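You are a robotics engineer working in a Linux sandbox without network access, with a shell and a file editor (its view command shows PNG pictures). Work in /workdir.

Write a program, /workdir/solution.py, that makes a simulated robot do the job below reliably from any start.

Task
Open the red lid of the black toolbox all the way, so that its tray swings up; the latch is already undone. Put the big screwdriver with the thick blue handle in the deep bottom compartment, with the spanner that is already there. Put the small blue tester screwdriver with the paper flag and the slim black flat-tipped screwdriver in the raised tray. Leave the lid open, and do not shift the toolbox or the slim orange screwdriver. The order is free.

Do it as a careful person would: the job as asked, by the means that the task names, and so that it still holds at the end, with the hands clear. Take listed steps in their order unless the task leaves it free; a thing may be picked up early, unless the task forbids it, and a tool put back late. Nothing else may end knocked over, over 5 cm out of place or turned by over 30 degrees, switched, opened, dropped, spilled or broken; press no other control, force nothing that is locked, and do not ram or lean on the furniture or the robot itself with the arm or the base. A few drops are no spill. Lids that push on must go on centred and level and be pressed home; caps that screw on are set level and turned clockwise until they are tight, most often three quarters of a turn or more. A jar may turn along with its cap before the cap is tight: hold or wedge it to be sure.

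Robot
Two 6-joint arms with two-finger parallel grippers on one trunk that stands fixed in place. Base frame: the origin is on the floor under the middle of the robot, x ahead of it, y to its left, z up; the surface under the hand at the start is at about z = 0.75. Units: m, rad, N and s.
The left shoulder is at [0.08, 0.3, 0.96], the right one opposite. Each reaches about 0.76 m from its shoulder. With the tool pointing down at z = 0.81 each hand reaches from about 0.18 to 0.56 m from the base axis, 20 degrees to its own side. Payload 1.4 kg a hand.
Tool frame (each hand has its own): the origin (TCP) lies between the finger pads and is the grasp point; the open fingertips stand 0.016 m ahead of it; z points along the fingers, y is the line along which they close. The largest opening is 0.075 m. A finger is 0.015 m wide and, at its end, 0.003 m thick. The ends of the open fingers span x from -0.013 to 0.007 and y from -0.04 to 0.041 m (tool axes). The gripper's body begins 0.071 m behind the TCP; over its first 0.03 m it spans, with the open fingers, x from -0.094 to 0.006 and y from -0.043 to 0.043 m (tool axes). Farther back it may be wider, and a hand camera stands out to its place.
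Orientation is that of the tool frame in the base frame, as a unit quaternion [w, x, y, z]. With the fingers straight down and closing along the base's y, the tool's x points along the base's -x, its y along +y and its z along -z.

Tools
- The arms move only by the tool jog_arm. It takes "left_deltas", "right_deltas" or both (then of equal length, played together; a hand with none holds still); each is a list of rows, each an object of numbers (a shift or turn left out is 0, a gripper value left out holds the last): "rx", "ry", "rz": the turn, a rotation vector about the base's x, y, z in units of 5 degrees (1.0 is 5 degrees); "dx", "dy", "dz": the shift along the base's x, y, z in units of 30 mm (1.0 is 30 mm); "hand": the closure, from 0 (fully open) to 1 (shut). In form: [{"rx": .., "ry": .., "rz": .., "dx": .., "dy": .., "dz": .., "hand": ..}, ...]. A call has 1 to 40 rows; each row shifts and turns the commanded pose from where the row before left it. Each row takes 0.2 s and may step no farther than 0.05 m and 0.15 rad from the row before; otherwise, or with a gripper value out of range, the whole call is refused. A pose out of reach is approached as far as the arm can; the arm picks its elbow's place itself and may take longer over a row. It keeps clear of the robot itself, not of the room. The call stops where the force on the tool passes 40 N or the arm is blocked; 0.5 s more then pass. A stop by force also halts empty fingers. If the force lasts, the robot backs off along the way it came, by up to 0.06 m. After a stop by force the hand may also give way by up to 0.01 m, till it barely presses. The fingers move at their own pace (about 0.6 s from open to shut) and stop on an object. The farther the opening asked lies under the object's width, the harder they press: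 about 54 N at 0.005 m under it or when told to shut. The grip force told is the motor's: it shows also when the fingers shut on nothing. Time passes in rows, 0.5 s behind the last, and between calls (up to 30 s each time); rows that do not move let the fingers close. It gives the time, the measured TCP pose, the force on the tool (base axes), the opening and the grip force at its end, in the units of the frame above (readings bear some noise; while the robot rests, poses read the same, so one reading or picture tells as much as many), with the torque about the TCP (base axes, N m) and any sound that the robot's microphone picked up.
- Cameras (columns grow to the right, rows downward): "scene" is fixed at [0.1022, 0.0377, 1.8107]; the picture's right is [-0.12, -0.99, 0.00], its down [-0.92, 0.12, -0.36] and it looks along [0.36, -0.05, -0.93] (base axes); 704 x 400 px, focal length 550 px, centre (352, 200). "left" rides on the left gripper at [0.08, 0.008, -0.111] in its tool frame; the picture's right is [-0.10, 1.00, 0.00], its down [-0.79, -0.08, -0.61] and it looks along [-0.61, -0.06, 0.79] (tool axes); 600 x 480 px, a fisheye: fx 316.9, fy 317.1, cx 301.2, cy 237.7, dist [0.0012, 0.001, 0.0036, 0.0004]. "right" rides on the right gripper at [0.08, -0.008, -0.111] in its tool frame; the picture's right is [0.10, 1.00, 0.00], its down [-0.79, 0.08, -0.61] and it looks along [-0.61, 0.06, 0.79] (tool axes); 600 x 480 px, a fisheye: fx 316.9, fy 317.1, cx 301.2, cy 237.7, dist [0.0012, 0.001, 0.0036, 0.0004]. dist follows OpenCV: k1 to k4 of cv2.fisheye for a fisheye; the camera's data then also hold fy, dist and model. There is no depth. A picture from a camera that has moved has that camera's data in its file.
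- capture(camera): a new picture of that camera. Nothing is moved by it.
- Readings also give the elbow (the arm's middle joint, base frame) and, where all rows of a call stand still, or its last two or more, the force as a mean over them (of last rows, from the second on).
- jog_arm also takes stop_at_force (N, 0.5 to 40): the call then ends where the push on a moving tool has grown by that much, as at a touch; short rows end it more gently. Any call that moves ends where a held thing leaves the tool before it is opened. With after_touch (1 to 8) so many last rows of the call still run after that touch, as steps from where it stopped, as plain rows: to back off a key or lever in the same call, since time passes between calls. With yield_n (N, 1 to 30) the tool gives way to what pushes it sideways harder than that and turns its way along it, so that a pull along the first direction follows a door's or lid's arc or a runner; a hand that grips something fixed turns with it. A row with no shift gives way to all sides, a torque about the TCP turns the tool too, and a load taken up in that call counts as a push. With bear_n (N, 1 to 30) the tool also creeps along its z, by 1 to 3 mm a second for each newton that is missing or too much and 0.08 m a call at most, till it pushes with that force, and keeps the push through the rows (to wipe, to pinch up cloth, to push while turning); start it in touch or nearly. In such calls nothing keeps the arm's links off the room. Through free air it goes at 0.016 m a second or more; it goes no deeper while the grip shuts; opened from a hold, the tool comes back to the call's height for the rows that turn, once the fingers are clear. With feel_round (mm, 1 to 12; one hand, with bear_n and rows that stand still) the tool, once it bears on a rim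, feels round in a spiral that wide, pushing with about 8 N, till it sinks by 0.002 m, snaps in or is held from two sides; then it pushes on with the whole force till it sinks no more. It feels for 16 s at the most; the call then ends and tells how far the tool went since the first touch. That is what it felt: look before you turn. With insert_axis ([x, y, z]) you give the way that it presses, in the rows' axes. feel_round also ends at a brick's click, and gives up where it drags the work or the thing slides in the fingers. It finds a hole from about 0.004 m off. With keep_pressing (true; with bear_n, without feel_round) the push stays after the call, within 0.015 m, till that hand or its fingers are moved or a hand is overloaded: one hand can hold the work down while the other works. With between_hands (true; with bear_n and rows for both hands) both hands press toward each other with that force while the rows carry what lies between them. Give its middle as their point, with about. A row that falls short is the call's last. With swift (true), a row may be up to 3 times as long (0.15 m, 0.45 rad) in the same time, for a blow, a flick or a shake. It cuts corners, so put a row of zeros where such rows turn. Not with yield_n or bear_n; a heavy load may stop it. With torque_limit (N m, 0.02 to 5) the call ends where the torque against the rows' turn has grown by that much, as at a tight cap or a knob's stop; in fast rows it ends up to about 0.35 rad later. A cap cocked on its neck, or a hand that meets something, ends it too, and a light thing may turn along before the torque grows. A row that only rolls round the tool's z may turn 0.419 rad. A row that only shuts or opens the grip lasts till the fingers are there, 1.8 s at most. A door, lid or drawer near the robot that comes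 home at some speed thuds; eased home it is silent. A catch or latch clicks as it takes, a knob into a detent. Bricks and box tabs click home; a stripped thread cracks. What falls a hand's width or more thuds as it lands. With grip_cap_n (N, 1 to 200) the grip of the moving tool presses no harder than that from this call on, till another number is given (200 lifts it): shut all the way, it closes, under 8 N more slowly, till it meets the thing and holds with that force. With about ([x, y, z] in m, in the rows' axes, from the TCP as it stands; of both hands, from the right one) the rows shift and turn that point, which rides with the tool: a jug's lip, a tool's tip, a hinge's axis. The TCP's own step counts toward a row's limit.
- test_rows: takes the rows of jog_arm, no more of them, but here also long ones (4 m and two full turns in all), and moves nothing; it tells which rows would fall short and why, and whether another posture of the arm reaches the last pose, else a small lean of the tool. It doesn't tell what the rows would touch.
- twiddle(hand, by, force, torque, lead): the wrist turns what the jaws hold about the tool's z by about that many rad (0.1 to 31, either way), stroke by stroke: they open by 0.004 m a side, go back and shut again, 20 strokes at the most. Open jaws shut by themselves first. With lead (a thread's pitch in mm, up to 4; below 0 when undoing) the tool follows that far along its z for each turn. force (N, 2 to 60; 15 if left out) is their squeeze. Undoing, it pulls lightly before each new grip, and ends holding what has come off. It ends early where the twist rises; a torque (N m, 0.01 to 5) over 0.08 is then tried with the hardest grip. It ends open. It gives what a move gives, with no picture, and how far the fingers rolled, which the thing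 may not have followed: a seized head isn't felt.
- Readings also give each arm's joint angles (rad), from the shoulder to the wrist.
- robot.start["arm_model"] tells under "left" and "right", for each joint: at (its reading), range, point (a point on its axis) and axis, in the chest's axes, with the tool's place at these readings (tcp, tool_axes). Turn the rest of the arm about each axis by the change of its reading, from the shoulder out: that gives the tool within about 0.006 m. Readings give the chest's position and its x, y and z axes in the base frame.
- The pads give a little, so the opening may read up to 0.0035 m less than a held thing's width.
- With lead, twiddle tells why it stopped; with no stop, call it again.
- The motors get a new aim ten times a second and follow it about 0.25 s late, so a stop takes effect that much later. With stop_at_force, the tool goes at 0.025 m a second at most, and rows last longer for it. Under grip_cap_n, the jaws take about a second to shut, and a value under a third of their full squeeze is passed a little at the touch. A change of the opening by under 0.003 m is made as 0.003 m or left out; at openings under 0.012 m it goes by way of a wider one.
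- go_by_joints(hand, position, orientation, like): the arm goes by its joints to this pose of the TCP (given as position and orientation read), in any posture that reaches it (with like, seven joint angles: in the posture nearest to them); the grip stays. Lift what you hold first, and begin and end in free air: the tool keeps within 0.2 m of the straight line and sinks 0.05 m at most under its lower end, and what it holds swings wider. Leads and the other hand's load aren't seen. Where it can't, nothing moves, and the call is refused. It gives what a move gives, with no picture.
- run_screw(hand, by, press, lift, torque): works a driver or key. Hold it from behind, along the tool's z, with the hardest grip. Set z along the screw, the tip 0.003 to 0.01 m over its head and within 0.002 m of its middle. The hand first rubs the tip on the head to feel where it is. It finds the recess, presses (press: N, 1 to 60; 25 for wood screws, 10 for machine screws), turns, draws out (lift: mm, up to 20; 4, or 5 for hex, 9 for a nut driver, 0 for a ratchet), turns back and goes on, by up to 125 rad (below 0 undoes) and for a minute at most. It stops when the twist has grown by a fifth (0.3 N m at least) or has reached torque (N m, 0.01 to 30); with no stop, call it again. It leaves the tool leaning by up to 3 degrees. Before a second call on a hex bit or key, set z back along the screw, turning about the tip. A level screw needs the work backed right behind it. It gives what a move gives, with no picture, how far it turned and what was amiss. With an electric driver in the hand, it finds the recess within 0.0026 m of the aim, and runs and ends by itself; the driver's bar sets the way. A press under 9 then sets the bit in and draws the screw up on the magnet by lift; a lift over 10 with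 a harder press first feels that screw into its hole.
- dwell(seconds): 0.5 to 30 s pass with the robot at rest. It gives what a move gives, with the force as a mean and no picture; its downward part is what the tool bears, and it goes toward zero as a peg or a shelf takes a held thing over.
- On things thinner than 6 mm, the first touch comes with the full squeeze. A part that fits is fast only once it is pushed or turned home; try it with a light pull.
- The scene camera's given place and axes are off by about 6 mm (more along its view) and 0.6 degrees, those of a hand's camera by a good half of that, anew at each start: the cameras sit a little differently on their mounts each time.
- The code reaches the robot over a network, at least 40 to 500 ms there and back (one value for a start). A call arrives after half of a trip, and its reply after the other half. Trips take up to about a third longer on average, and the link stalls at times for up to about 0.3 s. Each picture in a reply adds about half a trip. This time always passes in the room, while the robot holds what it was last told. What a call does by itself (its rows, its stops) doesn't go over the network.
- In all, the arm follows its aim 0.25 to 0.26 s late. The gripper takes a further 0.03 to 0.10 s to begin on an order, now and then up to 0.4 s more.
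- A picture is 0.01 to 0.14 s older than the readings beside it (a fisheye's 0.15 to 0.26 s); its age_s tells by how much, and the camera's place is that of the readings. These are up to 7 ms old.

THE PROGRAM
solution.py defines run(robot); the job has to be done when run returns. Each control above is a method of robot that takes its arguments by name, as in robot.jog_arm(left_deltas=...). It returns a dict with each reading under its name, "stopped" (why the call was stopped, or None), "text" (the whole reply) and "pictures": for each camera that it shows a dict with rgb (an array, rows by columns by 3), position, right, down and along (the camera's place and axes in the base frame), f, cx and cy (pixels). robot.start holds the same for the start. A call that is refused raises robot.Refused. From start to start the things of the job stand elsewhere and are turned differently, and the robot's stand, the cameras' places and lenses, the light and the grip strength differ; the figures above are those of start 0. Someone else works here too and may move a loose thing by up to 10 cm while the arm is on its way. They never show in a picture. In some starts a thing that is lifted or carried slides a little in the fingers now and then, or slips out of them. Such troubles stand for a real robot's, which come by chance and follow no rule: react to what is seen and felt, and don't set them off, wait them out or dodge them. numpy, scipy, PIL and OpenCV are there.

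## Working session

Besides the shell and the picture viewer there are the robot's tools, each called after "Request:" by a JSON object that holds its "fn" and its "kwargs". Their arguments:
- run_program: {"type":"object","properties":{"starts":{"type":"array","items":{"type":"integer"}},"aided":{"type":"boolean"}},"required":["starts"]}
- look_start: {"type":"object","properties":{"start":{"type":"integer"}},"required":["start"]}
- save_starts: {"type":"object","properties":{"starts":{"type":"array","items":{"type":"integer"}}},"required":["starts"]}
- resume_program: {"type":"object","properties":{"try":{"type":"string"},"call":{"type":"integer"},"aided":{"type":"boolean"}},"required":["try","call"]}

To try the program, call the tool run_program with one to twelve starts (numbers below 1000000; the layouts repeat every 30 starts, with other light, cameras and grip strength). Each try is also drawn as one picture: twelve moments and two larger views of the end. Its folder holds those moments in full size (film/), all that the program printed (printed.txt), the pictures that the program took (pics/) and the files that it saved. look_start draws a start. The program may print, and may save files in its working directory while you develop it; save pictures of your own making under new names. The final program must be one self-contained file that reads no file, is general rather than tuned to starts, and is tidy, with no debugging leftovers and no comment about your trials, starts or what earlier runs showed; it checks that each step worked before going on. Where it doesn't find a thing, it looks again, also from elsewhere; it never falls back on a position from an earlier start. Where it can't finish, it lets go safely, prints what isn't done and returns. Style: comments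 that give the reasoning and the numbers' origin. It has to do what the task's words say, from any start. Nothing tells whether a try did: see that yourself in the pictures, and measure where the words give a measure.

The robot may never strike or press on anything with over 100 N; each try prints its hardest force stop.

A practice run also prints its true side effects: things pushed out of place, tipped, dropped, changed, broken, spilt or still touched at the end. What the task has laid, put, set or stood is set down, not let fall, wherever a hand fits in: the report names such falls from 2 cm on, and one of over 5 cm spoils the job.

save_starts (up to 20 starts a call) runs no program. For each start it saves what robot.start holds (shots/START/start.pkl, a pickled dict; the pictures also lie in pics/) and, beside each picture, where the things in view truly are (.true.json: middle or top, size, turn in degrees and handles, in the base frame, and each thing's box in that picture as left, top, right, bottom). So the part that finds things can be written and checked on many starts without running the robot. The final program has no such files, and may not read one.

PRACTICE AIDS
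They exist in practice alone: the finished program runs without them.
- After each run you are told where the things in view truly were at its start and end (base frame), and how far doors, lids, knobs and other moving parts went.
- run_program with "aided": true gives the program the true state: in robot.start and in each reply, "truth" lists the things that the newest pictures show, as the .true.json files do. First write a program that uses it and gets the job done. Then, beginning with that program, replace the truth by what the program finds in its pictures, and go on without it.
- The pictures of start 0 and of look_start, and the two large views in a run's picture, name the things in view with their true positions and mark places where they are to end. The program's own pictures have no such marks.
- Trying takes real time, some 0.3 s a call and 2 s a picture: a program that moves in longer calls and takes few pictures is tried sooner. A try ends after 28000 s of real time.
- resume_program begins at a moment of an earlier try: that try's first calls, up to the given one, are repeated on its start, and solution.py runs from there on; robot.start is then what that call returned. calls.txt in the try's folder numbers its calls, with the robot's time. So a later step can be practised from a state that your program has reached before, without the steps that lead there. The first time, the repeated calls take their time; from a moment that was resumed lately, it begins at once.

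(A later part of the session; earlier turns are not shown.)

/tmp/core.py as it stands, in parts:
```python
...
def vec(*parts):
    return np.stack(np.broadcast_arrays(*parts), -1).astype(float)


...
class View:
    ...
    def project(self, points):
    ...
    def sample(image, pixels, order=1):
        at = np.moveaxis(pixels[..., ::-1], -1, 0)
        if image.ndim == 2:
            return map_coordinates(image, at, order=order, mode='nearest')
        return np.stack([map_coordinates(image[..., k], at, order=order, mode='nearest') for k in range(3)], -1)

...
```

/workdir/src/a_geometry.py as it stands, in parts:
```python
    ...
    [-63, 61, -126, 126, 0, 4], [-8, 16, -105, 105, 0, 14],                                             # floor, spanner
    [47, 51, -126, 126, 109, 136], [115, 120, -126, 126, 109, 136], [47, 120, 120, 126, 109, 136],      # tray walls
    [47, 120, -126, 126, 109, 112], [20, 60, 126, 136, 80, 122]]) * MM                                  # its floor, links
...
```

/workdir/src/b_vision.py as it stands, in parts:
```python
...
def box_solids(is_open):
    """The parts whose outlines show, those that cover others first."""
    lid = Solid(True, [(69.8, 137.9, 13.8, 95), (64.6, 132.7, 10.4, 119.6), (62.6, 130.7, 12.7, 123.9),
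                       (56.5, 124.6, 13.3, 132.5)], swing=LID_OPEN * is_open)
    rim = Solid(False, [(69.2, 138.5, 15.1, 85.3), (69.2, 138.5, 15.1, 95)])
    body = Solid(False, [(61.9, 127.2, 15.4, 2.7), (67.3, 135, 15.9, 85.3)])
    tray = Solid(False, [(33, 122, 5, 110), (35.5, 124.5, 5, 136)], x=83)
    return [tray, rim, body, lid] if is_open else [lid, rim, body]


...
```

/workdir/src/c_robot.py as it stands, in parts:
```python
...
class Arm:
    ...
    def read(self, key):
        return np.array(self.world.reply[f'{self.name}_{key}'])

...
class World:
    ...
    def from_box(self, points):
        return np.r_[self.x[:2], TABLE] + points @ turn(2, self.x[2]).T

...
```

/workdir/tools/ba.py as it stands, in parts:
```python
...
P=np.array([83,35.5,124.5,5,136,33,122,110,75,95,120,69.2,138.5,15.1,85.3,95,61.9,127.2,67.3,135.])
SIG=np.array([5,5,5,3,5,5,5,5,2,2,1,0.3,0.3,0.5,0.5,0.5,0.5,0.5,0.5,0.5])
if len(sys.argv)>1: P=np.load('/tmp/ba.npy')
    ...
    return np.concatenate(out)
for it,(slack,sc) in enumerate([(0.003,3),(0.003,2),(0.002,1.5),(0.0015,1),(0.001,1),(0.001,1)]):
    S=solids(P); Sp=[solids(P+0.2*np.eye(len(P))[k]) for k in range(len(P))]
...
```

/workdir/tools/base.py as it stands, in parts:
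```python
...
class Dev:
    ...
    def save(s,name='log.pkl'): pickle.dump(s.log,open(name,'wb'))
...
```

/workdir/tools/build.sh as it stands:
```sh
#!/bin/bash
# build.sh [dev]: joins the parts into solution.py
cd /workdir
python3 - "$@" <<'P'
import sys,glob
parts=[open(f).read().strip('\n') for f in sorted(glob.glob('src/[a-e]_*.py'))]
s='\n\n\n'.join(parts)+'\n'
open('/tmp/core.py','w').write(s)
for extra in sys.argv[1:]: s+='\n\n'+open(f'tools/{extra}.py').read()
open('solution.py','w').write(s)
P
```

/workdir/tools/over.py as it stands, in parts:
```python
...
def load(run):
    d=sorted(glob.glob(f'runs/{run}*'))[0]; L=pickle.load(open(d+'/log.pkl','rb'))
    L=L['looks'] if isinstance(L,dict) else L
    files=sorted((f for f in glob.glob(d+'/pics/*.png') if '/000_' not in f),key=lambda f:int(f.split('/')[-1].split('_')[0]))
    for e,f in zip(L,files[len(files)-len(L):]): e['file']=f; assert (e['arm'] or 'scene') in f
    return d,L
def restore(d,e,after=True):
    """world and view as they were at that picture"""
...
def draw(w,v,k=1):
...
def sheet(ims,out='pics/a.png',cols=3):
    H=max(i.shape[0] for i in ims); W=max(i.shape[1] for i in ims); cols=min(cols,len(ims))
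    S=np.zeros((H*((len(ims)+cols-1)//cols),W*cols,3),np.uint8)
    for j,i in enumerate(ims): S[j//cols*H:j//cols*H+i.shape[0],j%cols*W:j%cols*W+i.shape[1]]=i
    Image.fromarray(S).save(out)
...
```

```bash
cd /workdir; python3 - <<'E'
import numpy as np
P=np.load('/tmp/ba.npy'); P[8:11]=75,95,120; np.save('/tmp/ba.npy',P)
E
sed -i 's/SIG=np.array(\[5,5,5,3,5,5,5,5,2,2,1,/SIG=np.array([5,5,5,3,5,5,5,5,.01,.01,.01,/; s/\[(0.003,3),(0.003,2),(0.002,1.5),/[(0.002,1.5),/' tools/ba.py; OMP_NUM_THREADS=1 python3 tools/ba.py c | tail -2; python3 - <<'E'
import pickle,numpy as np
for r in ('009_start0','010_start25','010_start18'):
    L=pickle.load(open(f'/workdir/runs/{r}/log.pkl','rb')); L=L['looks'] if isinstance(L,dict) else L
    T=L[-1]['truth']; c=np.array(T['toolbox']['centre'])+[0.003,0,0]; c[2]=0.75
    for k,v in T.items():
        p=v.get('centre',v.get('top')); print(r,k,((np.array(p)-c)*1e3).round(),v.get('size'),v.get('yaw'),v.get('tilt'),v.get('now'))
E
```

```text
3 6733 med 0.4 share 0.8 {'tx': 85.2, 'tX': 40.2, 'tY': 128.5, 'tr': 6.3, 'tz': 132.2, 'bX': 31.0, 'bY': 124.1, 'bz': 111.7, 'hx': 75.0, 'hz': 95.0, 'lidang': 120.0, 'rX': 68.8, 'rY': 137.7, 'rr': 15.1, 'rz0': 85.3, 'rz1': 94.2, 'oX': 63.0, 'oY': 126.4, 'oX2': 68.4, 'oY2': 135.3}
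{'tx': 0.3, 'tX': 0.3, 'tY': 0.3, 'tr': 0.9, 'tz': 0.4, 'bX': 1.4, 'bY': 0.7, 'bz': 0.8, 'hx': 0.0, 'hz': 0.0, 'lidang': 0.0, 'rX': 0.2, 'rY': 0.2, 'rr': 0.4, 'rz0': 0.5, 'rz1': 0.3, 'oX': 0.3, 'oY': 0.4, 'oX2': 0.3, 'oY2': 0.4}
009_start0 toolbox lid [135.   0. 147.] None None None 120.0
009_start0 big cross-head screwdriver [ 4. -2. 23.] [0.159, 0.028, 0.024] -85.0 2 None
009_start0 mains tester screwdriver [ 79. -41. 118.] [0.137, 0.015, 0.013] -92.0 2 None
009_start0 toolbox tray inside [ 82. -25. 112.] [0.188, 0.058] -90.0 None None
009_start0 slim flat screwdriver [ 96. -12. 117.] [0.135, 0.012, 0.01] -98.0 60 None
009_start0 tester flag label [ 66. -59. 132.] None None None -49.9
009_start0 slim cross-head screwdriver [  69. -400.    5.] [0.136, 0.012, 0.01] 0.0 3 None
009_start0 toolbox latch [-77.   0.  60.] None None None 160.0
009_start0 toolbox handle [129.   0. 117.] None None None 0.0
009_start0 toolbox [-3.  0. 47.] [0.277, 0.154, 0.095] -90.0 0 None
009_start0 steel parts dish [-159.  973.   12.] [0.105, 0.102, 0.024] -90.0 0 None
009_start0 toolbox bottom [-11.   0.   4.] [0.232, 0.092] -90.0 None None
009_start0 left tray link [ 42. 130. 101.] None None None 120.0
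009_start0 adjustable spanner [ 4.  0. 11.] [0.208, 0.056, 0.015] -90.0 0 None
009_start0 toolbox tray [ 83.   4. 116.] None None None 120.0
009_start0 right tray link [  42. -130.  101.] None None None 120.0
009_start0 right cable port cover [ 261. -416.  -12.] [0.189, 0.054, 0.023] -90.0 0 None
010_start25 toolbox lid [135.  -2. 147.] None None None 120.0
010_start25 big cross-head screwdriver [-34.  34.  13.] [0.159, 0.028, 0.024] 90.0 120 None
010_start25 mains tester screwdriver [107. -35. 118.] [0.137, 0.015, 0.013] -94.0 120 None
010_start25 toolbox tray inside [ 81. -26. 112.] [0.188, 0.058] -91.0 None None
010_start25 slim flat screwdriver [ 82. -22. 117.] [0.135, 0.012, 0.01] 92.0 120 None
010_start25 tester flag label [118. -54. 132.] None None None -10.5
010_start25 toolbox latch [-77.   2.  60.] None None None 160.0
010_start25 toolbox [-3.  0. 47.] [0.277, 0.154, 0.095] -91.0 0 None
010_start25 toolbox handle [128.  -2. 117.] None None None 0.0
010_start25 slim cross-head screwdriver [  66. -400.    5.] [0.136, 0.012, 0.01] 0.0 3 None
010_start25 right cable port cover [ 258. -270.  -12.] [0.189, 0.054, 0.023] -90.0 0 None
010_start25 toolbox bottom [-11.   0.   4.] [0.232, 0.092] -91.0 None None
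010_start25 left tray link [ 44. 129. 101.] None None None 120.0
010_start25 adjustable spanner [ 3.  0. 11.] [0.208, 0.056, 0.015] -91.0 0 None
010_start25 toolbox tray [ 83.   3. 116.] None None None 120.0
010_start25 right tray link [  39. -131.  101.] None None None 120.0
010_start18 toolbox lid [135.   4. 147.] None None None 120.0
010_start18 big cross-head screwdriver [-26.   1.  18.] [0.159, 0.028, 0.024] -85.0 2 None
010_start18 mains tester screwdriver [ 74. -14. 118.] [0.137, 0.015, 0.013] -87.0 2 None
010_start18 toolbox tray inside [ 83. -22. 112.] [0.188, 0.058] -88.0 None None
010_start18 slim flat screwdriver [ 59. -20. 117.] [0.135, 0.012, 0.01] 90.0 180 None
010_start18 toolbox latch [-77.  -2.  60.] None None None 160.0
010_start18 toolbox handle [129.   4. 117.] None None None 0.0
010_start18 toolbox [-3.  0. 47.] [0.277, 0.154, 0.095] -88.0 0 None
010_start18 tester flag label [ 62. -34. 132.] None None None -49.9
010_start18 slim cross-head screwdriver [  59. -396.    5.] [0.136, 0.012, 0.01] 0.0 3 None
010_start18 right cable port cover [ 251. -170.  -12.] [0.189, 0.054, 0.023] -90.0 0 None
010_start18 steel parts dish [-169. 1219.   12.] [0.105, 0.102, 0.024] -90.0 0 None
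010_start18 left cable port cover [ 255. 1026.  -12.] [0.189, 0.054, 0.023] -90.0 0 None
010_start18 screw practice block [  21. 1229.   17.] [0.17, 0.085, 0.034] -90.0 0 None
010_start18 toolbox tray [ 83.   7. 116.] None None None 120.0
010_start18 toolbox bottom [-11.   0.   4.] [0.232, 0.092] -88.0 None None
010_start18 adjustable spanner [ 4.  0. 11.] [0.208, 0.056, 0.015] -88.0 0 None
010_start18 left tray link [ 38. 131. 101.] None None None 120.0
010_start18 right tray link [  46. -129.  101.] None None None 120.0
```

```bash
cd /workdir; python3 - <<'E'
s=open('src/b_vision.py').read()
s=s.replace("[(33, 122, 5, 110), (35.5, 124.5, 5, 136)], x=83","[(31, 124, 6, 112), (40, 128.4, 6, 133)], x=85")
open('src/b_vision.py','w').write(s)
s=open('src/a_geometry.py').read()
s=s.replace("[47, 51, -126, 126, 109, 136], [115, 120, -126, 126, 109, 136], [47, 120, 120, 126, 109, 136],","[44, 51, -128, 128, 109, 134], [116, 125, -128, 128, 109, 134], [44, 125, 120, 128, 109, 134],")
open('src/a_geometry.py','w').write(s)
E
tools/build.sh dev; grep -n "spot scene" runs/010_start24/printed.txt | cut -c1-150 | awk '!s[$0]++' | sed -n '1,4p;11,14p;21,24p'; cat > /tmp/o1.py <<'E'
import sys; sys.path.insert(0,'tools')
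from over import *
ims=[]
for run,k in (('010_start24',1),('010_start1',1)):
    d,L=load(run); S=[e for e in L if e['arm'] is None]; e=S[k]; w,v=restore(d,e); ims.append(draw(w,v,2))
sheet(ims,cols=1)
E
python3 /tmp/o1.py
```

```text
11:[  7    15s]   spot scene big blue s 0.65 (array([490.8, -40.6, 762.5]), 126) err [ 9.8 -4.6  2.5] 0.3 0.2s
12:[  7    15s]   spot scene slim black 0.78 (array([ 823.8, -444.6,  755.2]), 269) err [ 247.8 -367.6    0.2] 0.9 0.4s
13:[  7    15s]   spot scene blue teste 0.69 (array([ 482.9, -518.5,  757. ]), 227) err [ 7.9 -2.5  1. ] -0.5 0.2s
14:[  7    15s]   spot scene orange scr 0.48 (array([   4.4, -434. ,  755.2]), 54) err [-603.6  264.     0.2] 53.9 0.1s
54:[ 34    64s]   spot scene big blue s 0.65 (array([477.3, -32.6, 762.5]), 126) err [-3.7  3.4  2.5] 0.2 0.1s
55:[ 34    64s]   spot scene slim black 0.80 (array([ 811.2, -436.6,  755.2]), 269) err [ 235.2 -359.6    0.2] 0.9 0.4s
56:[ 34    64s]   spot scene blue teste 0.68 (array([ 471., -512.,  757.]), 227) err [-4.  4.  1.] -0.4 0.1s
57:[ 34    64s]   spot scene orange scr 0.40 (array([ 772.7, -435.2,  755.2]), 33) err [164.7 262.8   0.2] 33.1 0.1s
98:[ 60   117s]   spot scene slim black 0.79 (array([ 811.2, -437.2,  755.2]), 269) err [ 235.2 -360.2    0.2] 0.8 0.3s
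99:[ 60   117s]   spot scene blue teste 0.69 (array([ 470.8, -512.4,  757. ]), 227) err [-4.2  3.6  1. ] -0.4 0.1s
100:[ 60   117s]   spot scene orange scr 0.42 (array([ 506.6, -474.5,  755.2]), 229) err [-101.4  223.5    0.2] -131.4 0.1s
101:[ 60   117s]   spot scene blue teste 0.69 (array([ 470.8, -512.4,  757. ]), 227) err [-4.2  3.6  1. ] -0.4 0.1s
```

View /workdir/pics/a.png

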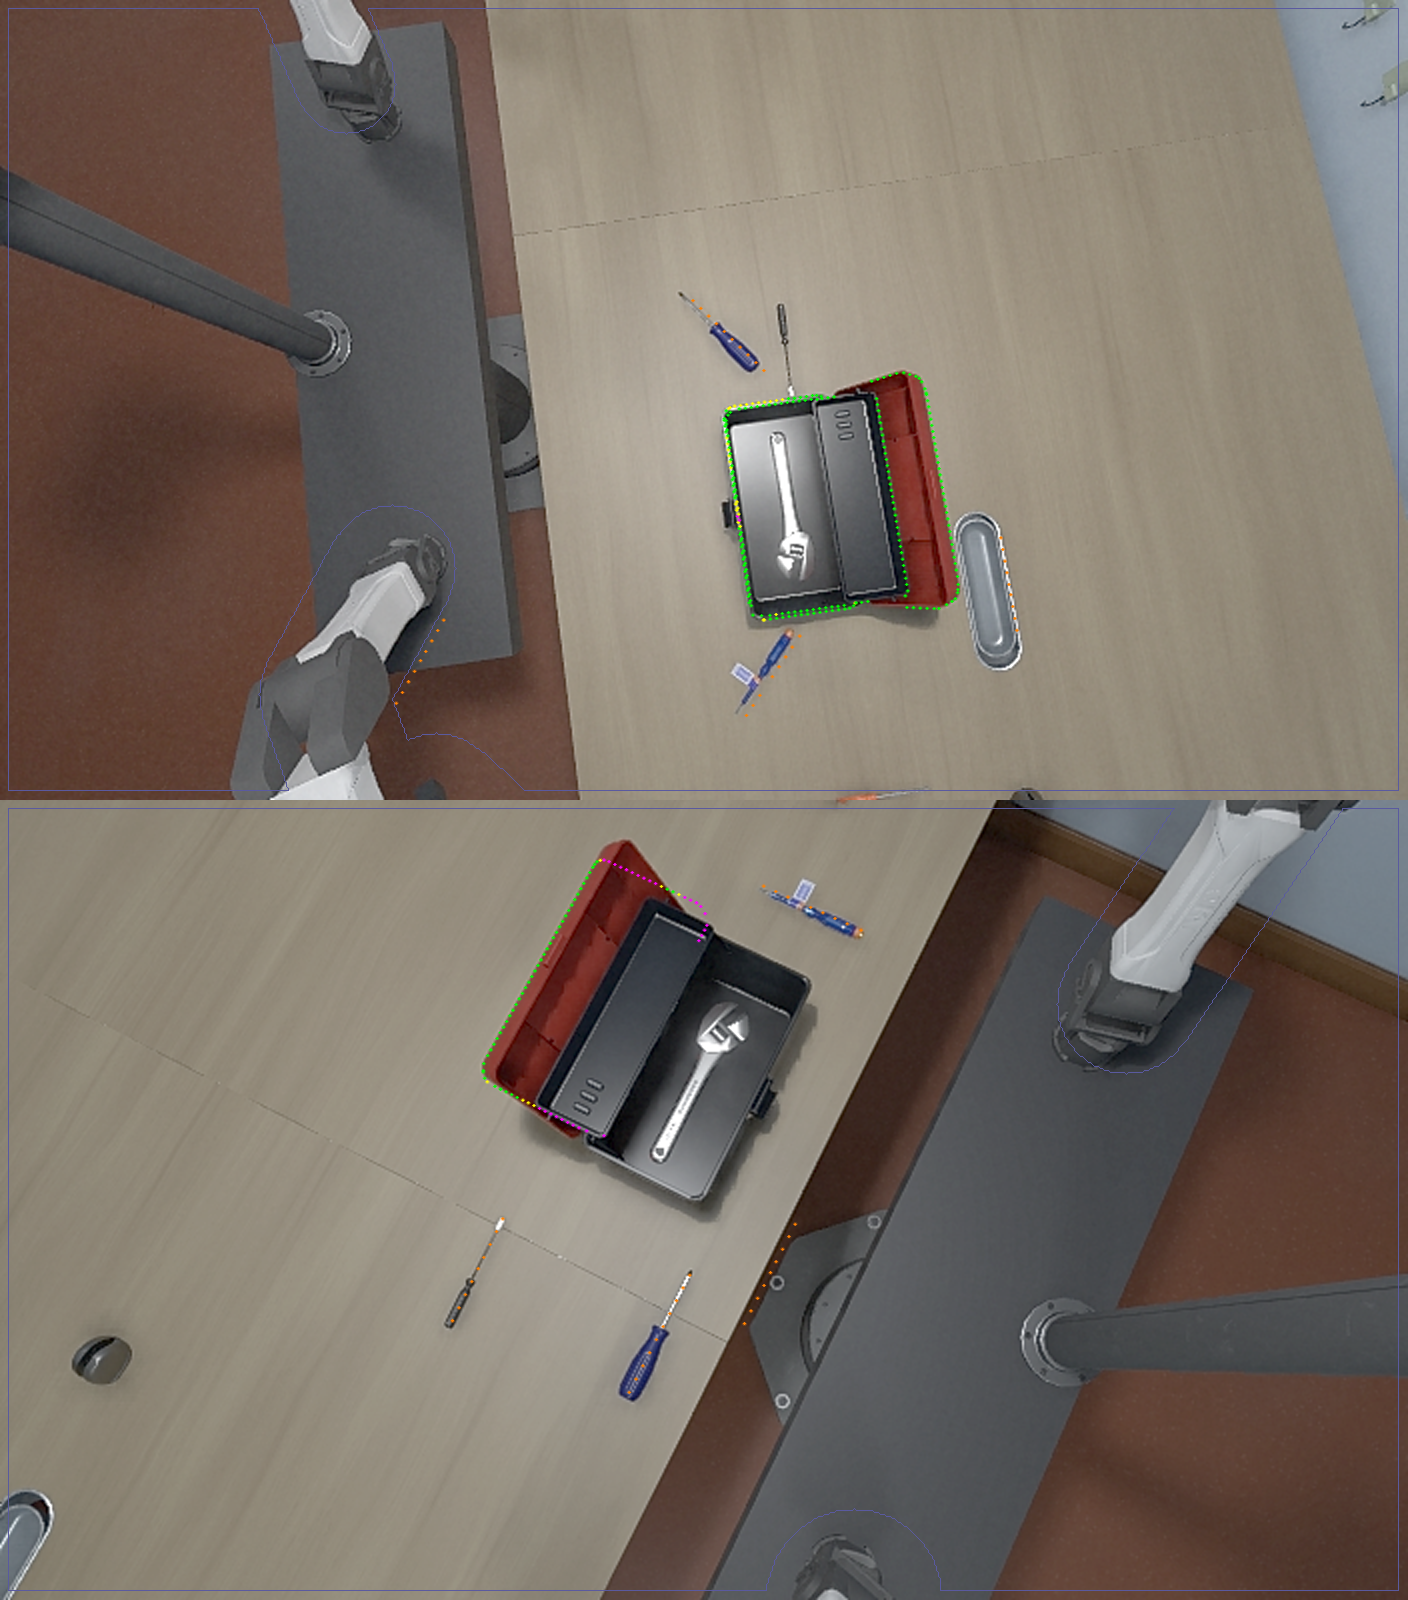

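```bash
cd /workdir; python3 - <<'E'
import pickle,numpy as np,glob
for r in sorted(glob.glob('runs/0[01][09]_start*')):
    L=pickle.load(open(f'{r}/log.pkl','rb')); L=L['looks'] if isinstance(L,dict) else L
    print(r)
    for name in ['big cross-head screwdriver', 'slim flat screwdriver', 'mains tester screwdriver', 'slim cross-head screwdriver','toolbox']:
        last=None; out=[]
        for e in L:
            t=e['truth'].get(name)
            if t and (last is None or np.abs(np.array(t['centre'])-last).max()>0.0025) and t['centre'][2]<0.8:
                out.append((e['n'],t['centre'][:2],t['yaw'])); last=np.array(t['centre'])
        print('  ',name[:9],out[:6])
E
tail -5 runs/010_start19/printed.txt | cut -c1-200; ls runs/010_start19 runs/010_start19/film; tail -4 runs/010_start19/calls.txt | cut -c1-200
```

```text
runs/009_start0
   big cross [(3, [0.484, 0.204], -2.0), (60, [0.536, -0.036], -86.0), (65, [0.543, -0.035], -85.0)]
   slim flat [(3, [0.571, 0.314], 85.0)]
   mains tes [(3, [0.473, -0.285], -125.0)]
   slim cros [(3, [0.608, -0.433], 0.0)]
   toolbox [(3, [0.536, -0.033], -90.0)]
runs/010_start1
   big cross [(8, [0.327, 0.176], -90.0)]
   slim flat [(8, [0.543, 0.21], -88.0)]
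   mains tes [(8, [0.395, -0.35], 0.0)]
   slim cros [(8, [0.485, -0.5], 0.0)]
   toolbox [(8, [0.413, -0.1], -90.0)]
runs/010_start18
   big cross [(8, [0.397, 0.171], 169.0), (77, [0.472, -0.229], -85.0), (82, [0.473, -0.228], -85.0)]
   slim flat [(8, [0.56, 0.074], 76.0)]
   mains tes [(8, [0.444, -0.442], 0.0)]
   slim cros [(8, [0.558, -0.625], 0.0)]
   toolbox [(8, [0.486, -0.225], -90.0), (58, [0.497, -0.229], -88.0)]
runs/010_start19
   big cross [(7, [0.5, 0.157], 121.0)]
   slim flat [(7, [0.639, 0.245], -14.0)]
   mains tes [(7, [0.569, -0.334], 8.0)]
   slim cros [(7, [0.731, -0.45], 0.0)]
   toolbox [(7, [0.659, -0.05], -90.0)]
runs/010_start24
   big cross [(7, [0.481, -0.036], 126.0), (53, [0.52, -0.298], 85.0), (58, [0.512, -0.301], 78.0)]
   slim flat [(7, [0.576, -0.077], -92.0)]
   mains tes [(7, [0.475, -0.516], -133.0)]
   slim cros [(7, [0.608, -0.698], 0.0)]
   toolbox [(9, [0.536, -0.298], -90.0)]
runs/010_start25
   big cross [(8, [0.538, 0.174], 99.0), (49, [0.361, -0.006], -162.0), (51, [0.358, -0.066], -133.0), (56, [0.36, -0.063], -134.0), (75, [0.583, -0.055], 90.0), (80, [0.558, -0.045], 90.0)]
   slim flat [(8, [0.656, 0.213], 132.0), (96, [0.396, -0.214], 116.0), (98, [0.369, -0.207], 116.0), (103, [0.37, -0.22], 117.0)]
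   mains tes [(8, [0.605, -0.328], -56.0)]
   slim cros [(8, [0.658, -0.479], 0.0)]
   toolbox [(8, [0.586, -0.079], -90.0), (49, [0.589, -0.079], -91.0)]
runs/010_start6
   big cross [(8, [0.583, 0.035], 20.0), (54, [0.56, -0.142], 90.0), (59, [0.558, -0.132], 86.0)]
   slim flat [(8, [0.656, 0.122], 158.0)]
   mains tes [(8, [0.67, -0.402], 61.0)]
   slim cros [(8, [0.658, -0.56], 0.0)]
   toolbox [(8, [0.586, -0.16], -90.0)]
[ 50    97s]   opening 0.0 -> 0.0 force 41.8
[ 51    99s]     right rows 4 to [-143.6  169.1   60.2] off [-1.7  0.2 -7.7] [-0.2  0.6  0.3] F [ 6.4  6.8 -0.7] w 0.0
[ 51    99s] SETBACK the big blue screwdriver is not in the hand
the big blue screwdriver is not in the hand
[ 51    99s] END cpu 13.255779128
runs/010_start19:
calls.txt
film
film.png
log.pkl
pics
printed.txt
solution.py

runs/010_start19/film:
00_0s.png
01_12s.png
02_15s.png
03_29s.png
04_35s.png
05_47s.png
06_53s.png
07_70s.png
08_70s.png
09_87s.png
10_93s.png
11_99s.png
48 94.8 s jog_arm
49 95.8 s jog_arm
50 97.0 s jog_arm
51 98.6 s jog_arm
```

View /workdir/runs/010_start19/film.png

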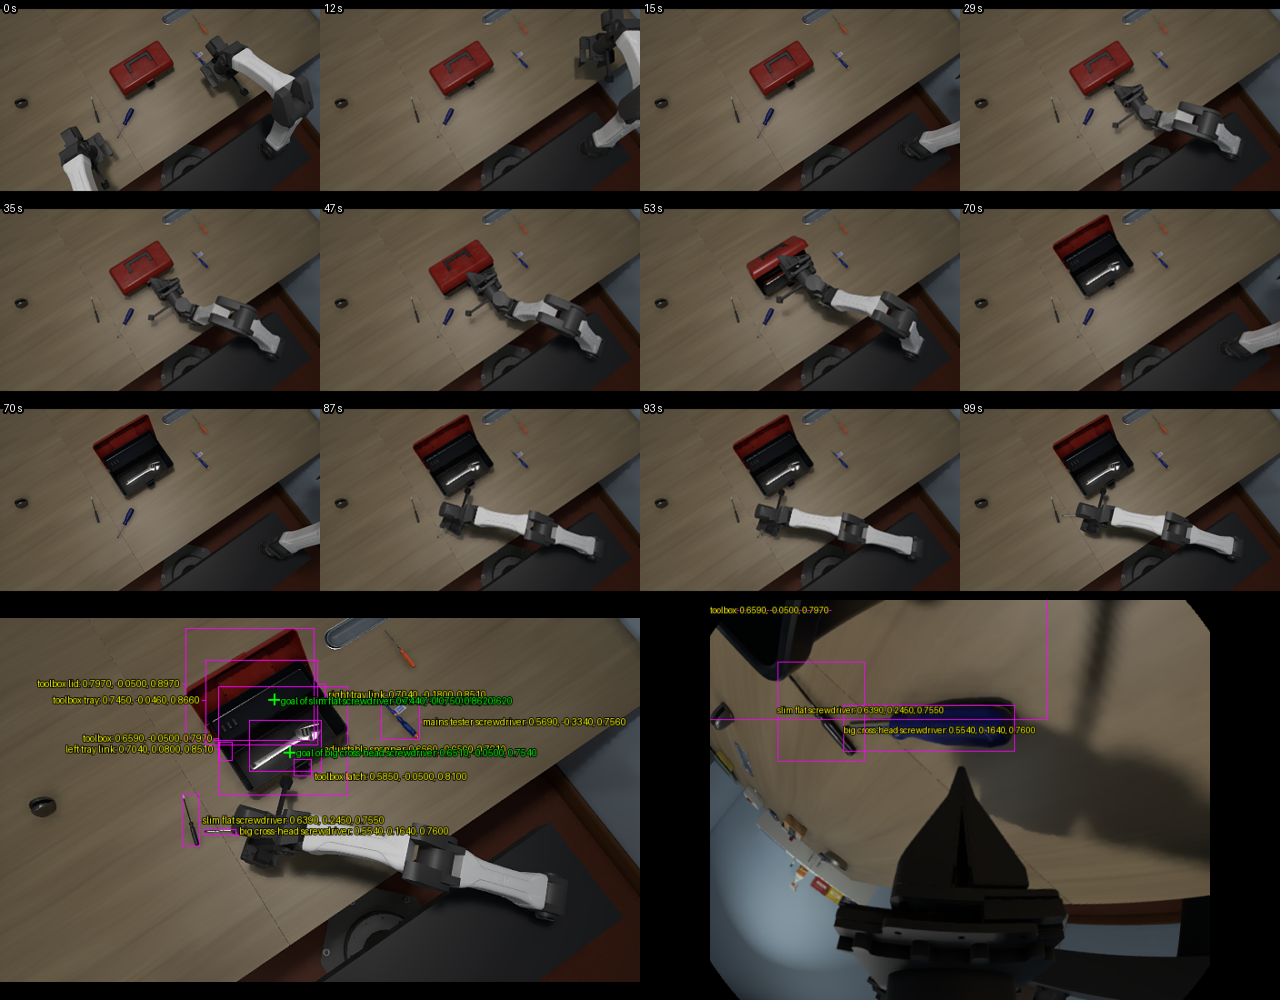

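```bash
cd /workdir; cat > /tmp/o2.py <<'E'
import sys; sys.path.insert(0,'tools')
from over import *
ims=[]
for run in ('009_start0','010_start25','010_start18'):
    d,L=load(run); S=[e for e in L if e['arm'] is None and e['truth']['toolbox lid']['now']>100]; prev=None; row=[]
    for e in S:
        n=sum(t[2] for t in e['tools'])
        w,v=restore(d,e)
        if prev is None or n!=prev[0]:
            if prev is None:
                g=vec(np.arange(-0.09,0.14,0.001)[None],np.arange(-0.16,0.16,0.001)[:,None],0.06); px=v.project(w.from_box(g))
            im=v.sample(v.log,px)
            if prev is not None:
                D=im-prev[1]; D-=np.median(D,axis=(0,1))
                row+=[(255*(np.clip(np.exp(im)-6,0,255)/255)**0.6).astype(np.uint8),np.clip(128+D*200,0,255).astype(np.uint8)]
            prev=n,im
    ims+=row
sheet(ims,cols=6)
E
python3 /tmp/o2.py
```

```text
(no output)
```

View /workdir/pics/a.png

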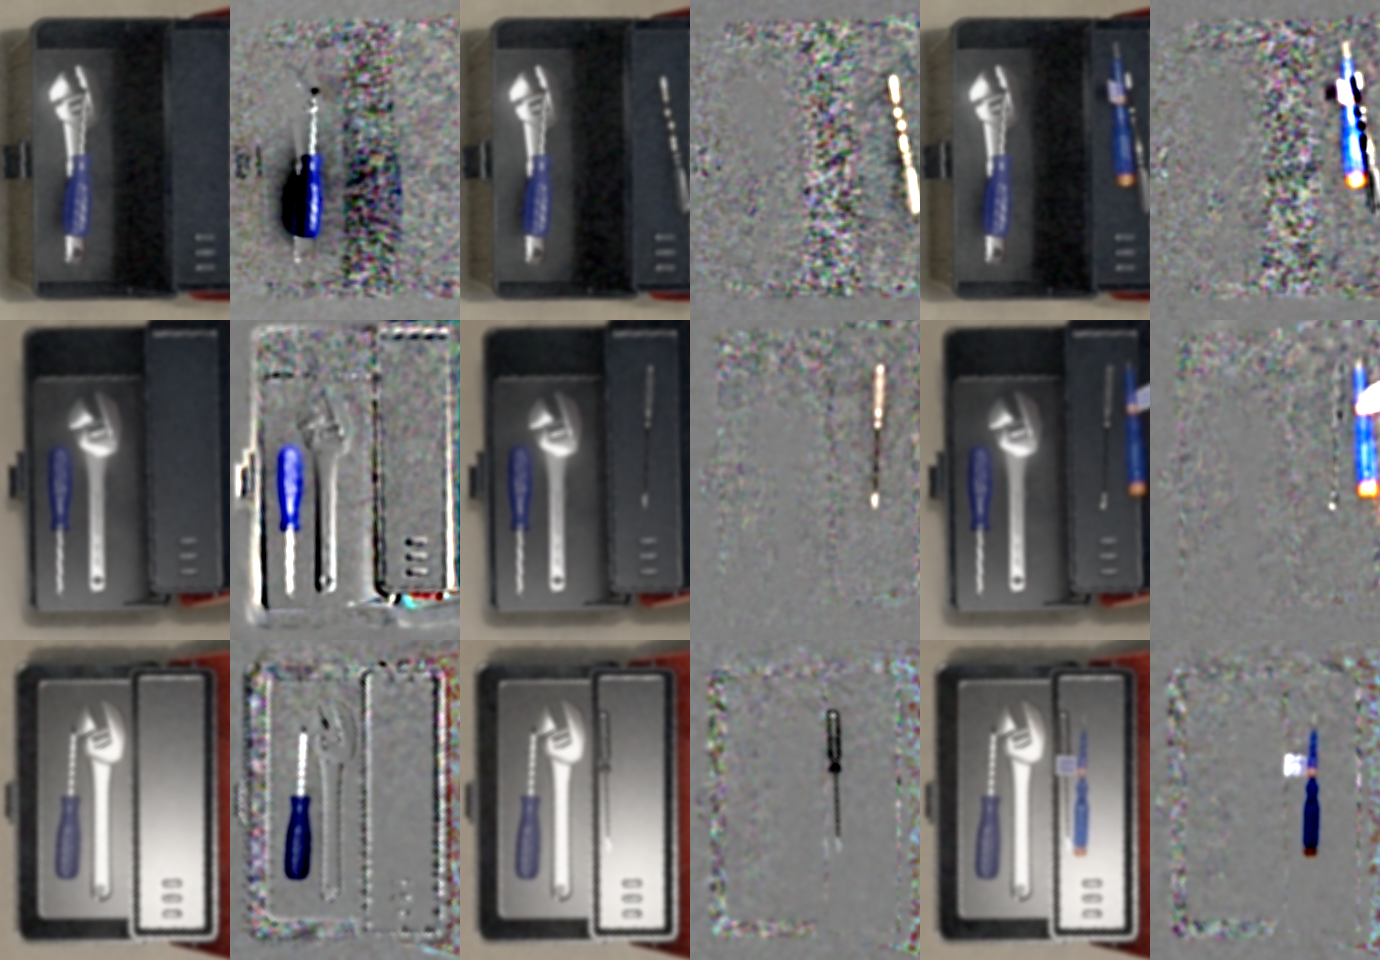

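```bash
cd /workdir; grep -h PLAN runs/009*/printed.txt runs/010*/printed.txt | cut -c1-170; sed -n '/^\[ 35/,/^\[ 57/p' runs/010_start25/printed.txt | grep -v "spot scene" | cut -c1-170 | head -42;  OMP_NUM_THREADS=1 python3 tools/over.py 010_start25 38 49 51 >/dev/null
```

```text
[ 38    80s] PLAN the big blue screwdriver: left cost 5.7 flips 01 grasp [14.1  0.8 -0.7] bottom [-0.4 -1.3 13.5 -0.3  4.2 11.2] 3.5s
[ 67   141s] PLAN the slim black screwdriver: left cost 4.4 flips 11 grasp [-16.8   2.7  -0.7] tray [75.4 -7.2 10.7 -6.2  3.4 24.8] 3.1s
[ 84   177s] PLAN the slim black screwdriver: left cost 4.4 flips 11 grasp [-20.5  -1.9  -1.2] tray [75.1 -6.9 10.7 -5.6  3.1 23.4] 3.4s
[129   271s] PLAN the blue tester: right cost 4.5 flips 11 grasp [30.2  3.5  0.3] tray [78.1 -3.9  9.2 -6.7  4.5 19.8] 3.0s
[ 58   143s] PLAN the big blue screwdriver: right cost 5.7 flips 01 grasp [-20.  -12.7  -1.5] bottom [-29.9   7.    5.5   4.5   2.8 -11.8] 3.0s
[ 84   221s] PLAN the slim black screwdriver: right cost 7.4 flips 00 grasp [ 16.6 -21.9   4.4] tray [ 79.4 -20.9   8.4   2.6   0.1  -7.3] 3.9s
[108   284s] PLAN the blue tester: right cost 2.4 flips 01 grasp [ 4.2 -1.3 -1.4] tray [ 74.2 -21.3   8.5  -1.8   2.    6.3] 2.5s
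[ 38    70s] PLAN the big blue screwdriver: right cost 14.3 flips 00 grasp [ 18.8 -23.5   5.2] bottom [ 33.  -16.8  13.9   5.9  -3.7 -31.7] 5.3s
[ 34    64s] PLAN the big blue screwdriver: right cost 5.6 flips 00 grasp [ -9.9 -10.9  -2. ] bottom [-14.1  -3.8  11.5  -5.7   4.   -0.6] 3.0s
[ 35    78s] PLAN the big blue screwdriver: left cost 7.8 flips 10 grasp [18.   0.6  0.1] table [-219.    11.8    7.3  137.9    3.2   -0. ] 5.9s
[ 58   135s] PLAN the big blue screwdriver: right cost 5.7 flips 10 grasp [-5.2  2.3  0.7] bottom [-1.6 17.2 13.4  1.3  4.2 -9.5] 2.8s
[ 82   194s] PLAN the slim black screwdriver: left cost 8.0 flips 10 grasp [38.6  2.9  0.7] table [-208.3 -144.6    8.3   26.     1.4   -0. ] 5.0s
[105   254s] PLAN the slim black screwdriver: right cost 4.6 flips 10 grasp [-10.   -2.3  -2. ] tray [ 80.4 -25.8  10.9   0.2   3.6 -28.8] 3.7s
[132   320s] PLAN the blue tester: right cost 5.6 flips 01 grasp [ 4.2  8.7 -1.1] tray [ 87.7 -35.7  10.7   3.3   4.3  35.5] 2.6s
[ 35    70s] PLAN the big blue screwdriver: right cost 9.7 flips 00 grasp [ 30.9 -29.9 -11.5] bottom [-21.1  17.6   9.2   0.3   4.8   4. ] 3.4s
[ 61   131s] PLAN the slim black screwdriver: left cost 7.2 flips 10 grasp [38.3  0.3  0.8] table [-190.3  -56.8    8.3    4.8    2.1   -0. ] 5.5s
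[ 35    78s] fit scene open=False good 0 share 0.00 box err [159.1 -31.6   0. ] lid 120.0 0.0s
[ 35    78s] fit scene open=True good 169 share 0.62 box err [-4.1  3.7 -0.1] lid 120.0 0.1s
[ 35    78s] PLAN the big blue screwdriver: left cost 7.8 flips 10 grasp [18.   0.6  0.1] table [-219.    11.8    7.3  137.9    3.2   -0. ] 5.9s
[ 36    88s]   opening 45.0 -> 45.1 force 0.0
[ 36    88s]   route rows 29 room 24 0.1s
[ 37    95s]     left rows 29 to [-45.6 225.3  54.1] off [ 6.9 -2.1  1.9] [-0.5 -1.5  0.3] F [-4.6  1.5 -0.5] w 45.1
[ 38    95s] fit left open=True good 20 share 1.00 box err [-3.6  4.3 -0.2] lid 120.0 tcp [-41.8 223.2  54.6] moved [-3.1 -0.1 -1.4] err [ 10.2   4.4   4.9  -7.4 -27.1 -4
[ 38    95s]   spot left big blue s 0.87 (array([541.5, 170.2, 762.5]), 98) err [ 3.5 -3.8  2.5] -1.3 0.1s
[ 39    97s]     left rows 4 to [-39.3 211.5  27.5] off [ 0.7  0.8 -0.7] [-0.2 -0.1 -0. ] F [-4.2  1.8  1.6] w 45.1
[ 40    99s]     left rows 1 to [-38.6 207.9  22.1] off [ 0.4 -1.5 -0.3] [ 0.2 -0.  -0.1] F [-7.   2.6  1.9] w 45.1
[ 41   100s]     left rows 1 to [-38.6 207.9  19.1] off [-2.9 -0.2  0.4] [ 0.4  0.6 -0.1] F [ 3.3 -0.7  0.4] w 45.1
[ 42   101s]     left rows 1 to [-38.6 207.9  16.1] off [-4.1  0.2 -1.2] [ 0.3  0.6 -0.2] F [-4.8  2.5  3. ] w 45.1
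[ 43   102s]     left rows 1 to [-38.6 207.9  13.1] off [-3.6  0.5  1.8] [ 0.4  1.  -0.1] F [-8.   3.1  2.5] w 45.1
[ 44   104s]     left rows 1 to [-38.6 207.9  10.1] off [-4.1 -0.   4.4] [0.5 0.9 0. ] F [0.3 1.  5.2] w 45.1
[ 45   105s]     left rows 1 to [-38.6 207.9   7.1] off [-4.1 -0.1  7.4] [0.5 0.9 0.1] F [ 2.8 -0.2  5.8] w 45.1
[ 46   106s]   opening 0.0 -> 26.4 force 52.9
[ 47   108s]     left rows 3 to [-43.8 216.6  43.1] off [-3.3 -4.3 -3.4] [0.1 0.7 0.1] F [-2.6  0.3 -1.9] w 26.4
[ 47   108s]   route rows 42 room 8 0.6s
[ 48   115s]     left rows 27 to [-175.8   79.    45.7] off [-6.7  2.3 -6.1] [ 0.9  1.1 -0.2] F [-3.6  2.9  0.8] w 26.4
[ 49   115s] fit left open=True good 40 share 0.57 box err [-6.7  4.   0.8] lid 120.0 tcp [-179.7   78.9   42.1] moved [ 2.8 -2.4  2.4] err [ 12.4   0.9  -4.9 -17.2 -27.7
[ 49   115s]   route rows 10 room 20 0.2s
[ 50   119s]     left rows 10 to [-197.6   35.6   39.6] off [-0.1  3.1 -0. ] [ 0.7  0.3 -0.2] F [-1.5  2.1  0.1] w 26.4
[ 51   119s] fit left open=True good 31 share 0.36 box err [-5.9  3.6  0.7] lid 120.0 tcp [-198.1   37.5   38.8] moved [-0.5 -1.1 -0.8] err [ 13.9   5.5   0.2 -16.8 -34.9
[ 52   121s]     left rows 3 to [-194.    39.5   25.5] off [ 0.   2.7 -0.1] [ 0.5  0.4 -0.2] F [0.3 0.  0.8] w 26.4
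[ 53   123s]   opening 36.4 -> 36.2 force 0.0
[ 54   124s]     left rows 4 to [-199.9   32.9   48.9] off [ 3.6 -3.5  2.3] [-0.3 -0.3 -0. ] F [ 3.2 -3.4 -1.8] w 36.2
[ 54   124s]   view cost 0.0 0.1s
[ 54   124s]   route rows 8 room 22 0.2s
[ 55   127s]     left rows 8 to [-230.8   11.4  171.6] off [0.1 2.4 2.4] [-0.  -0.3 -0.1] F [ 1.3 -1.4 -1.2] w 36.2
[ 56   127s] fit left open=True good 42 share 1.00 box err [-5.6  4.   0.7] lid 120.0 tcp [-233.1   13.3  172.2] moved [-2.4 -0.5 -1.7] err [ 13.7   6.6   4.5 -10.8 -36.5
[ 56   127s]   route rows 30 room 91 0.2s
[ 57   135s]     left rows 30 to [-434.3  704.9  209.9] off [ 2.5 -1.3 -0.3] [ 0.2 -0.1  0.2] F [ 1.1  3.5 -0.1] w 36.2
```

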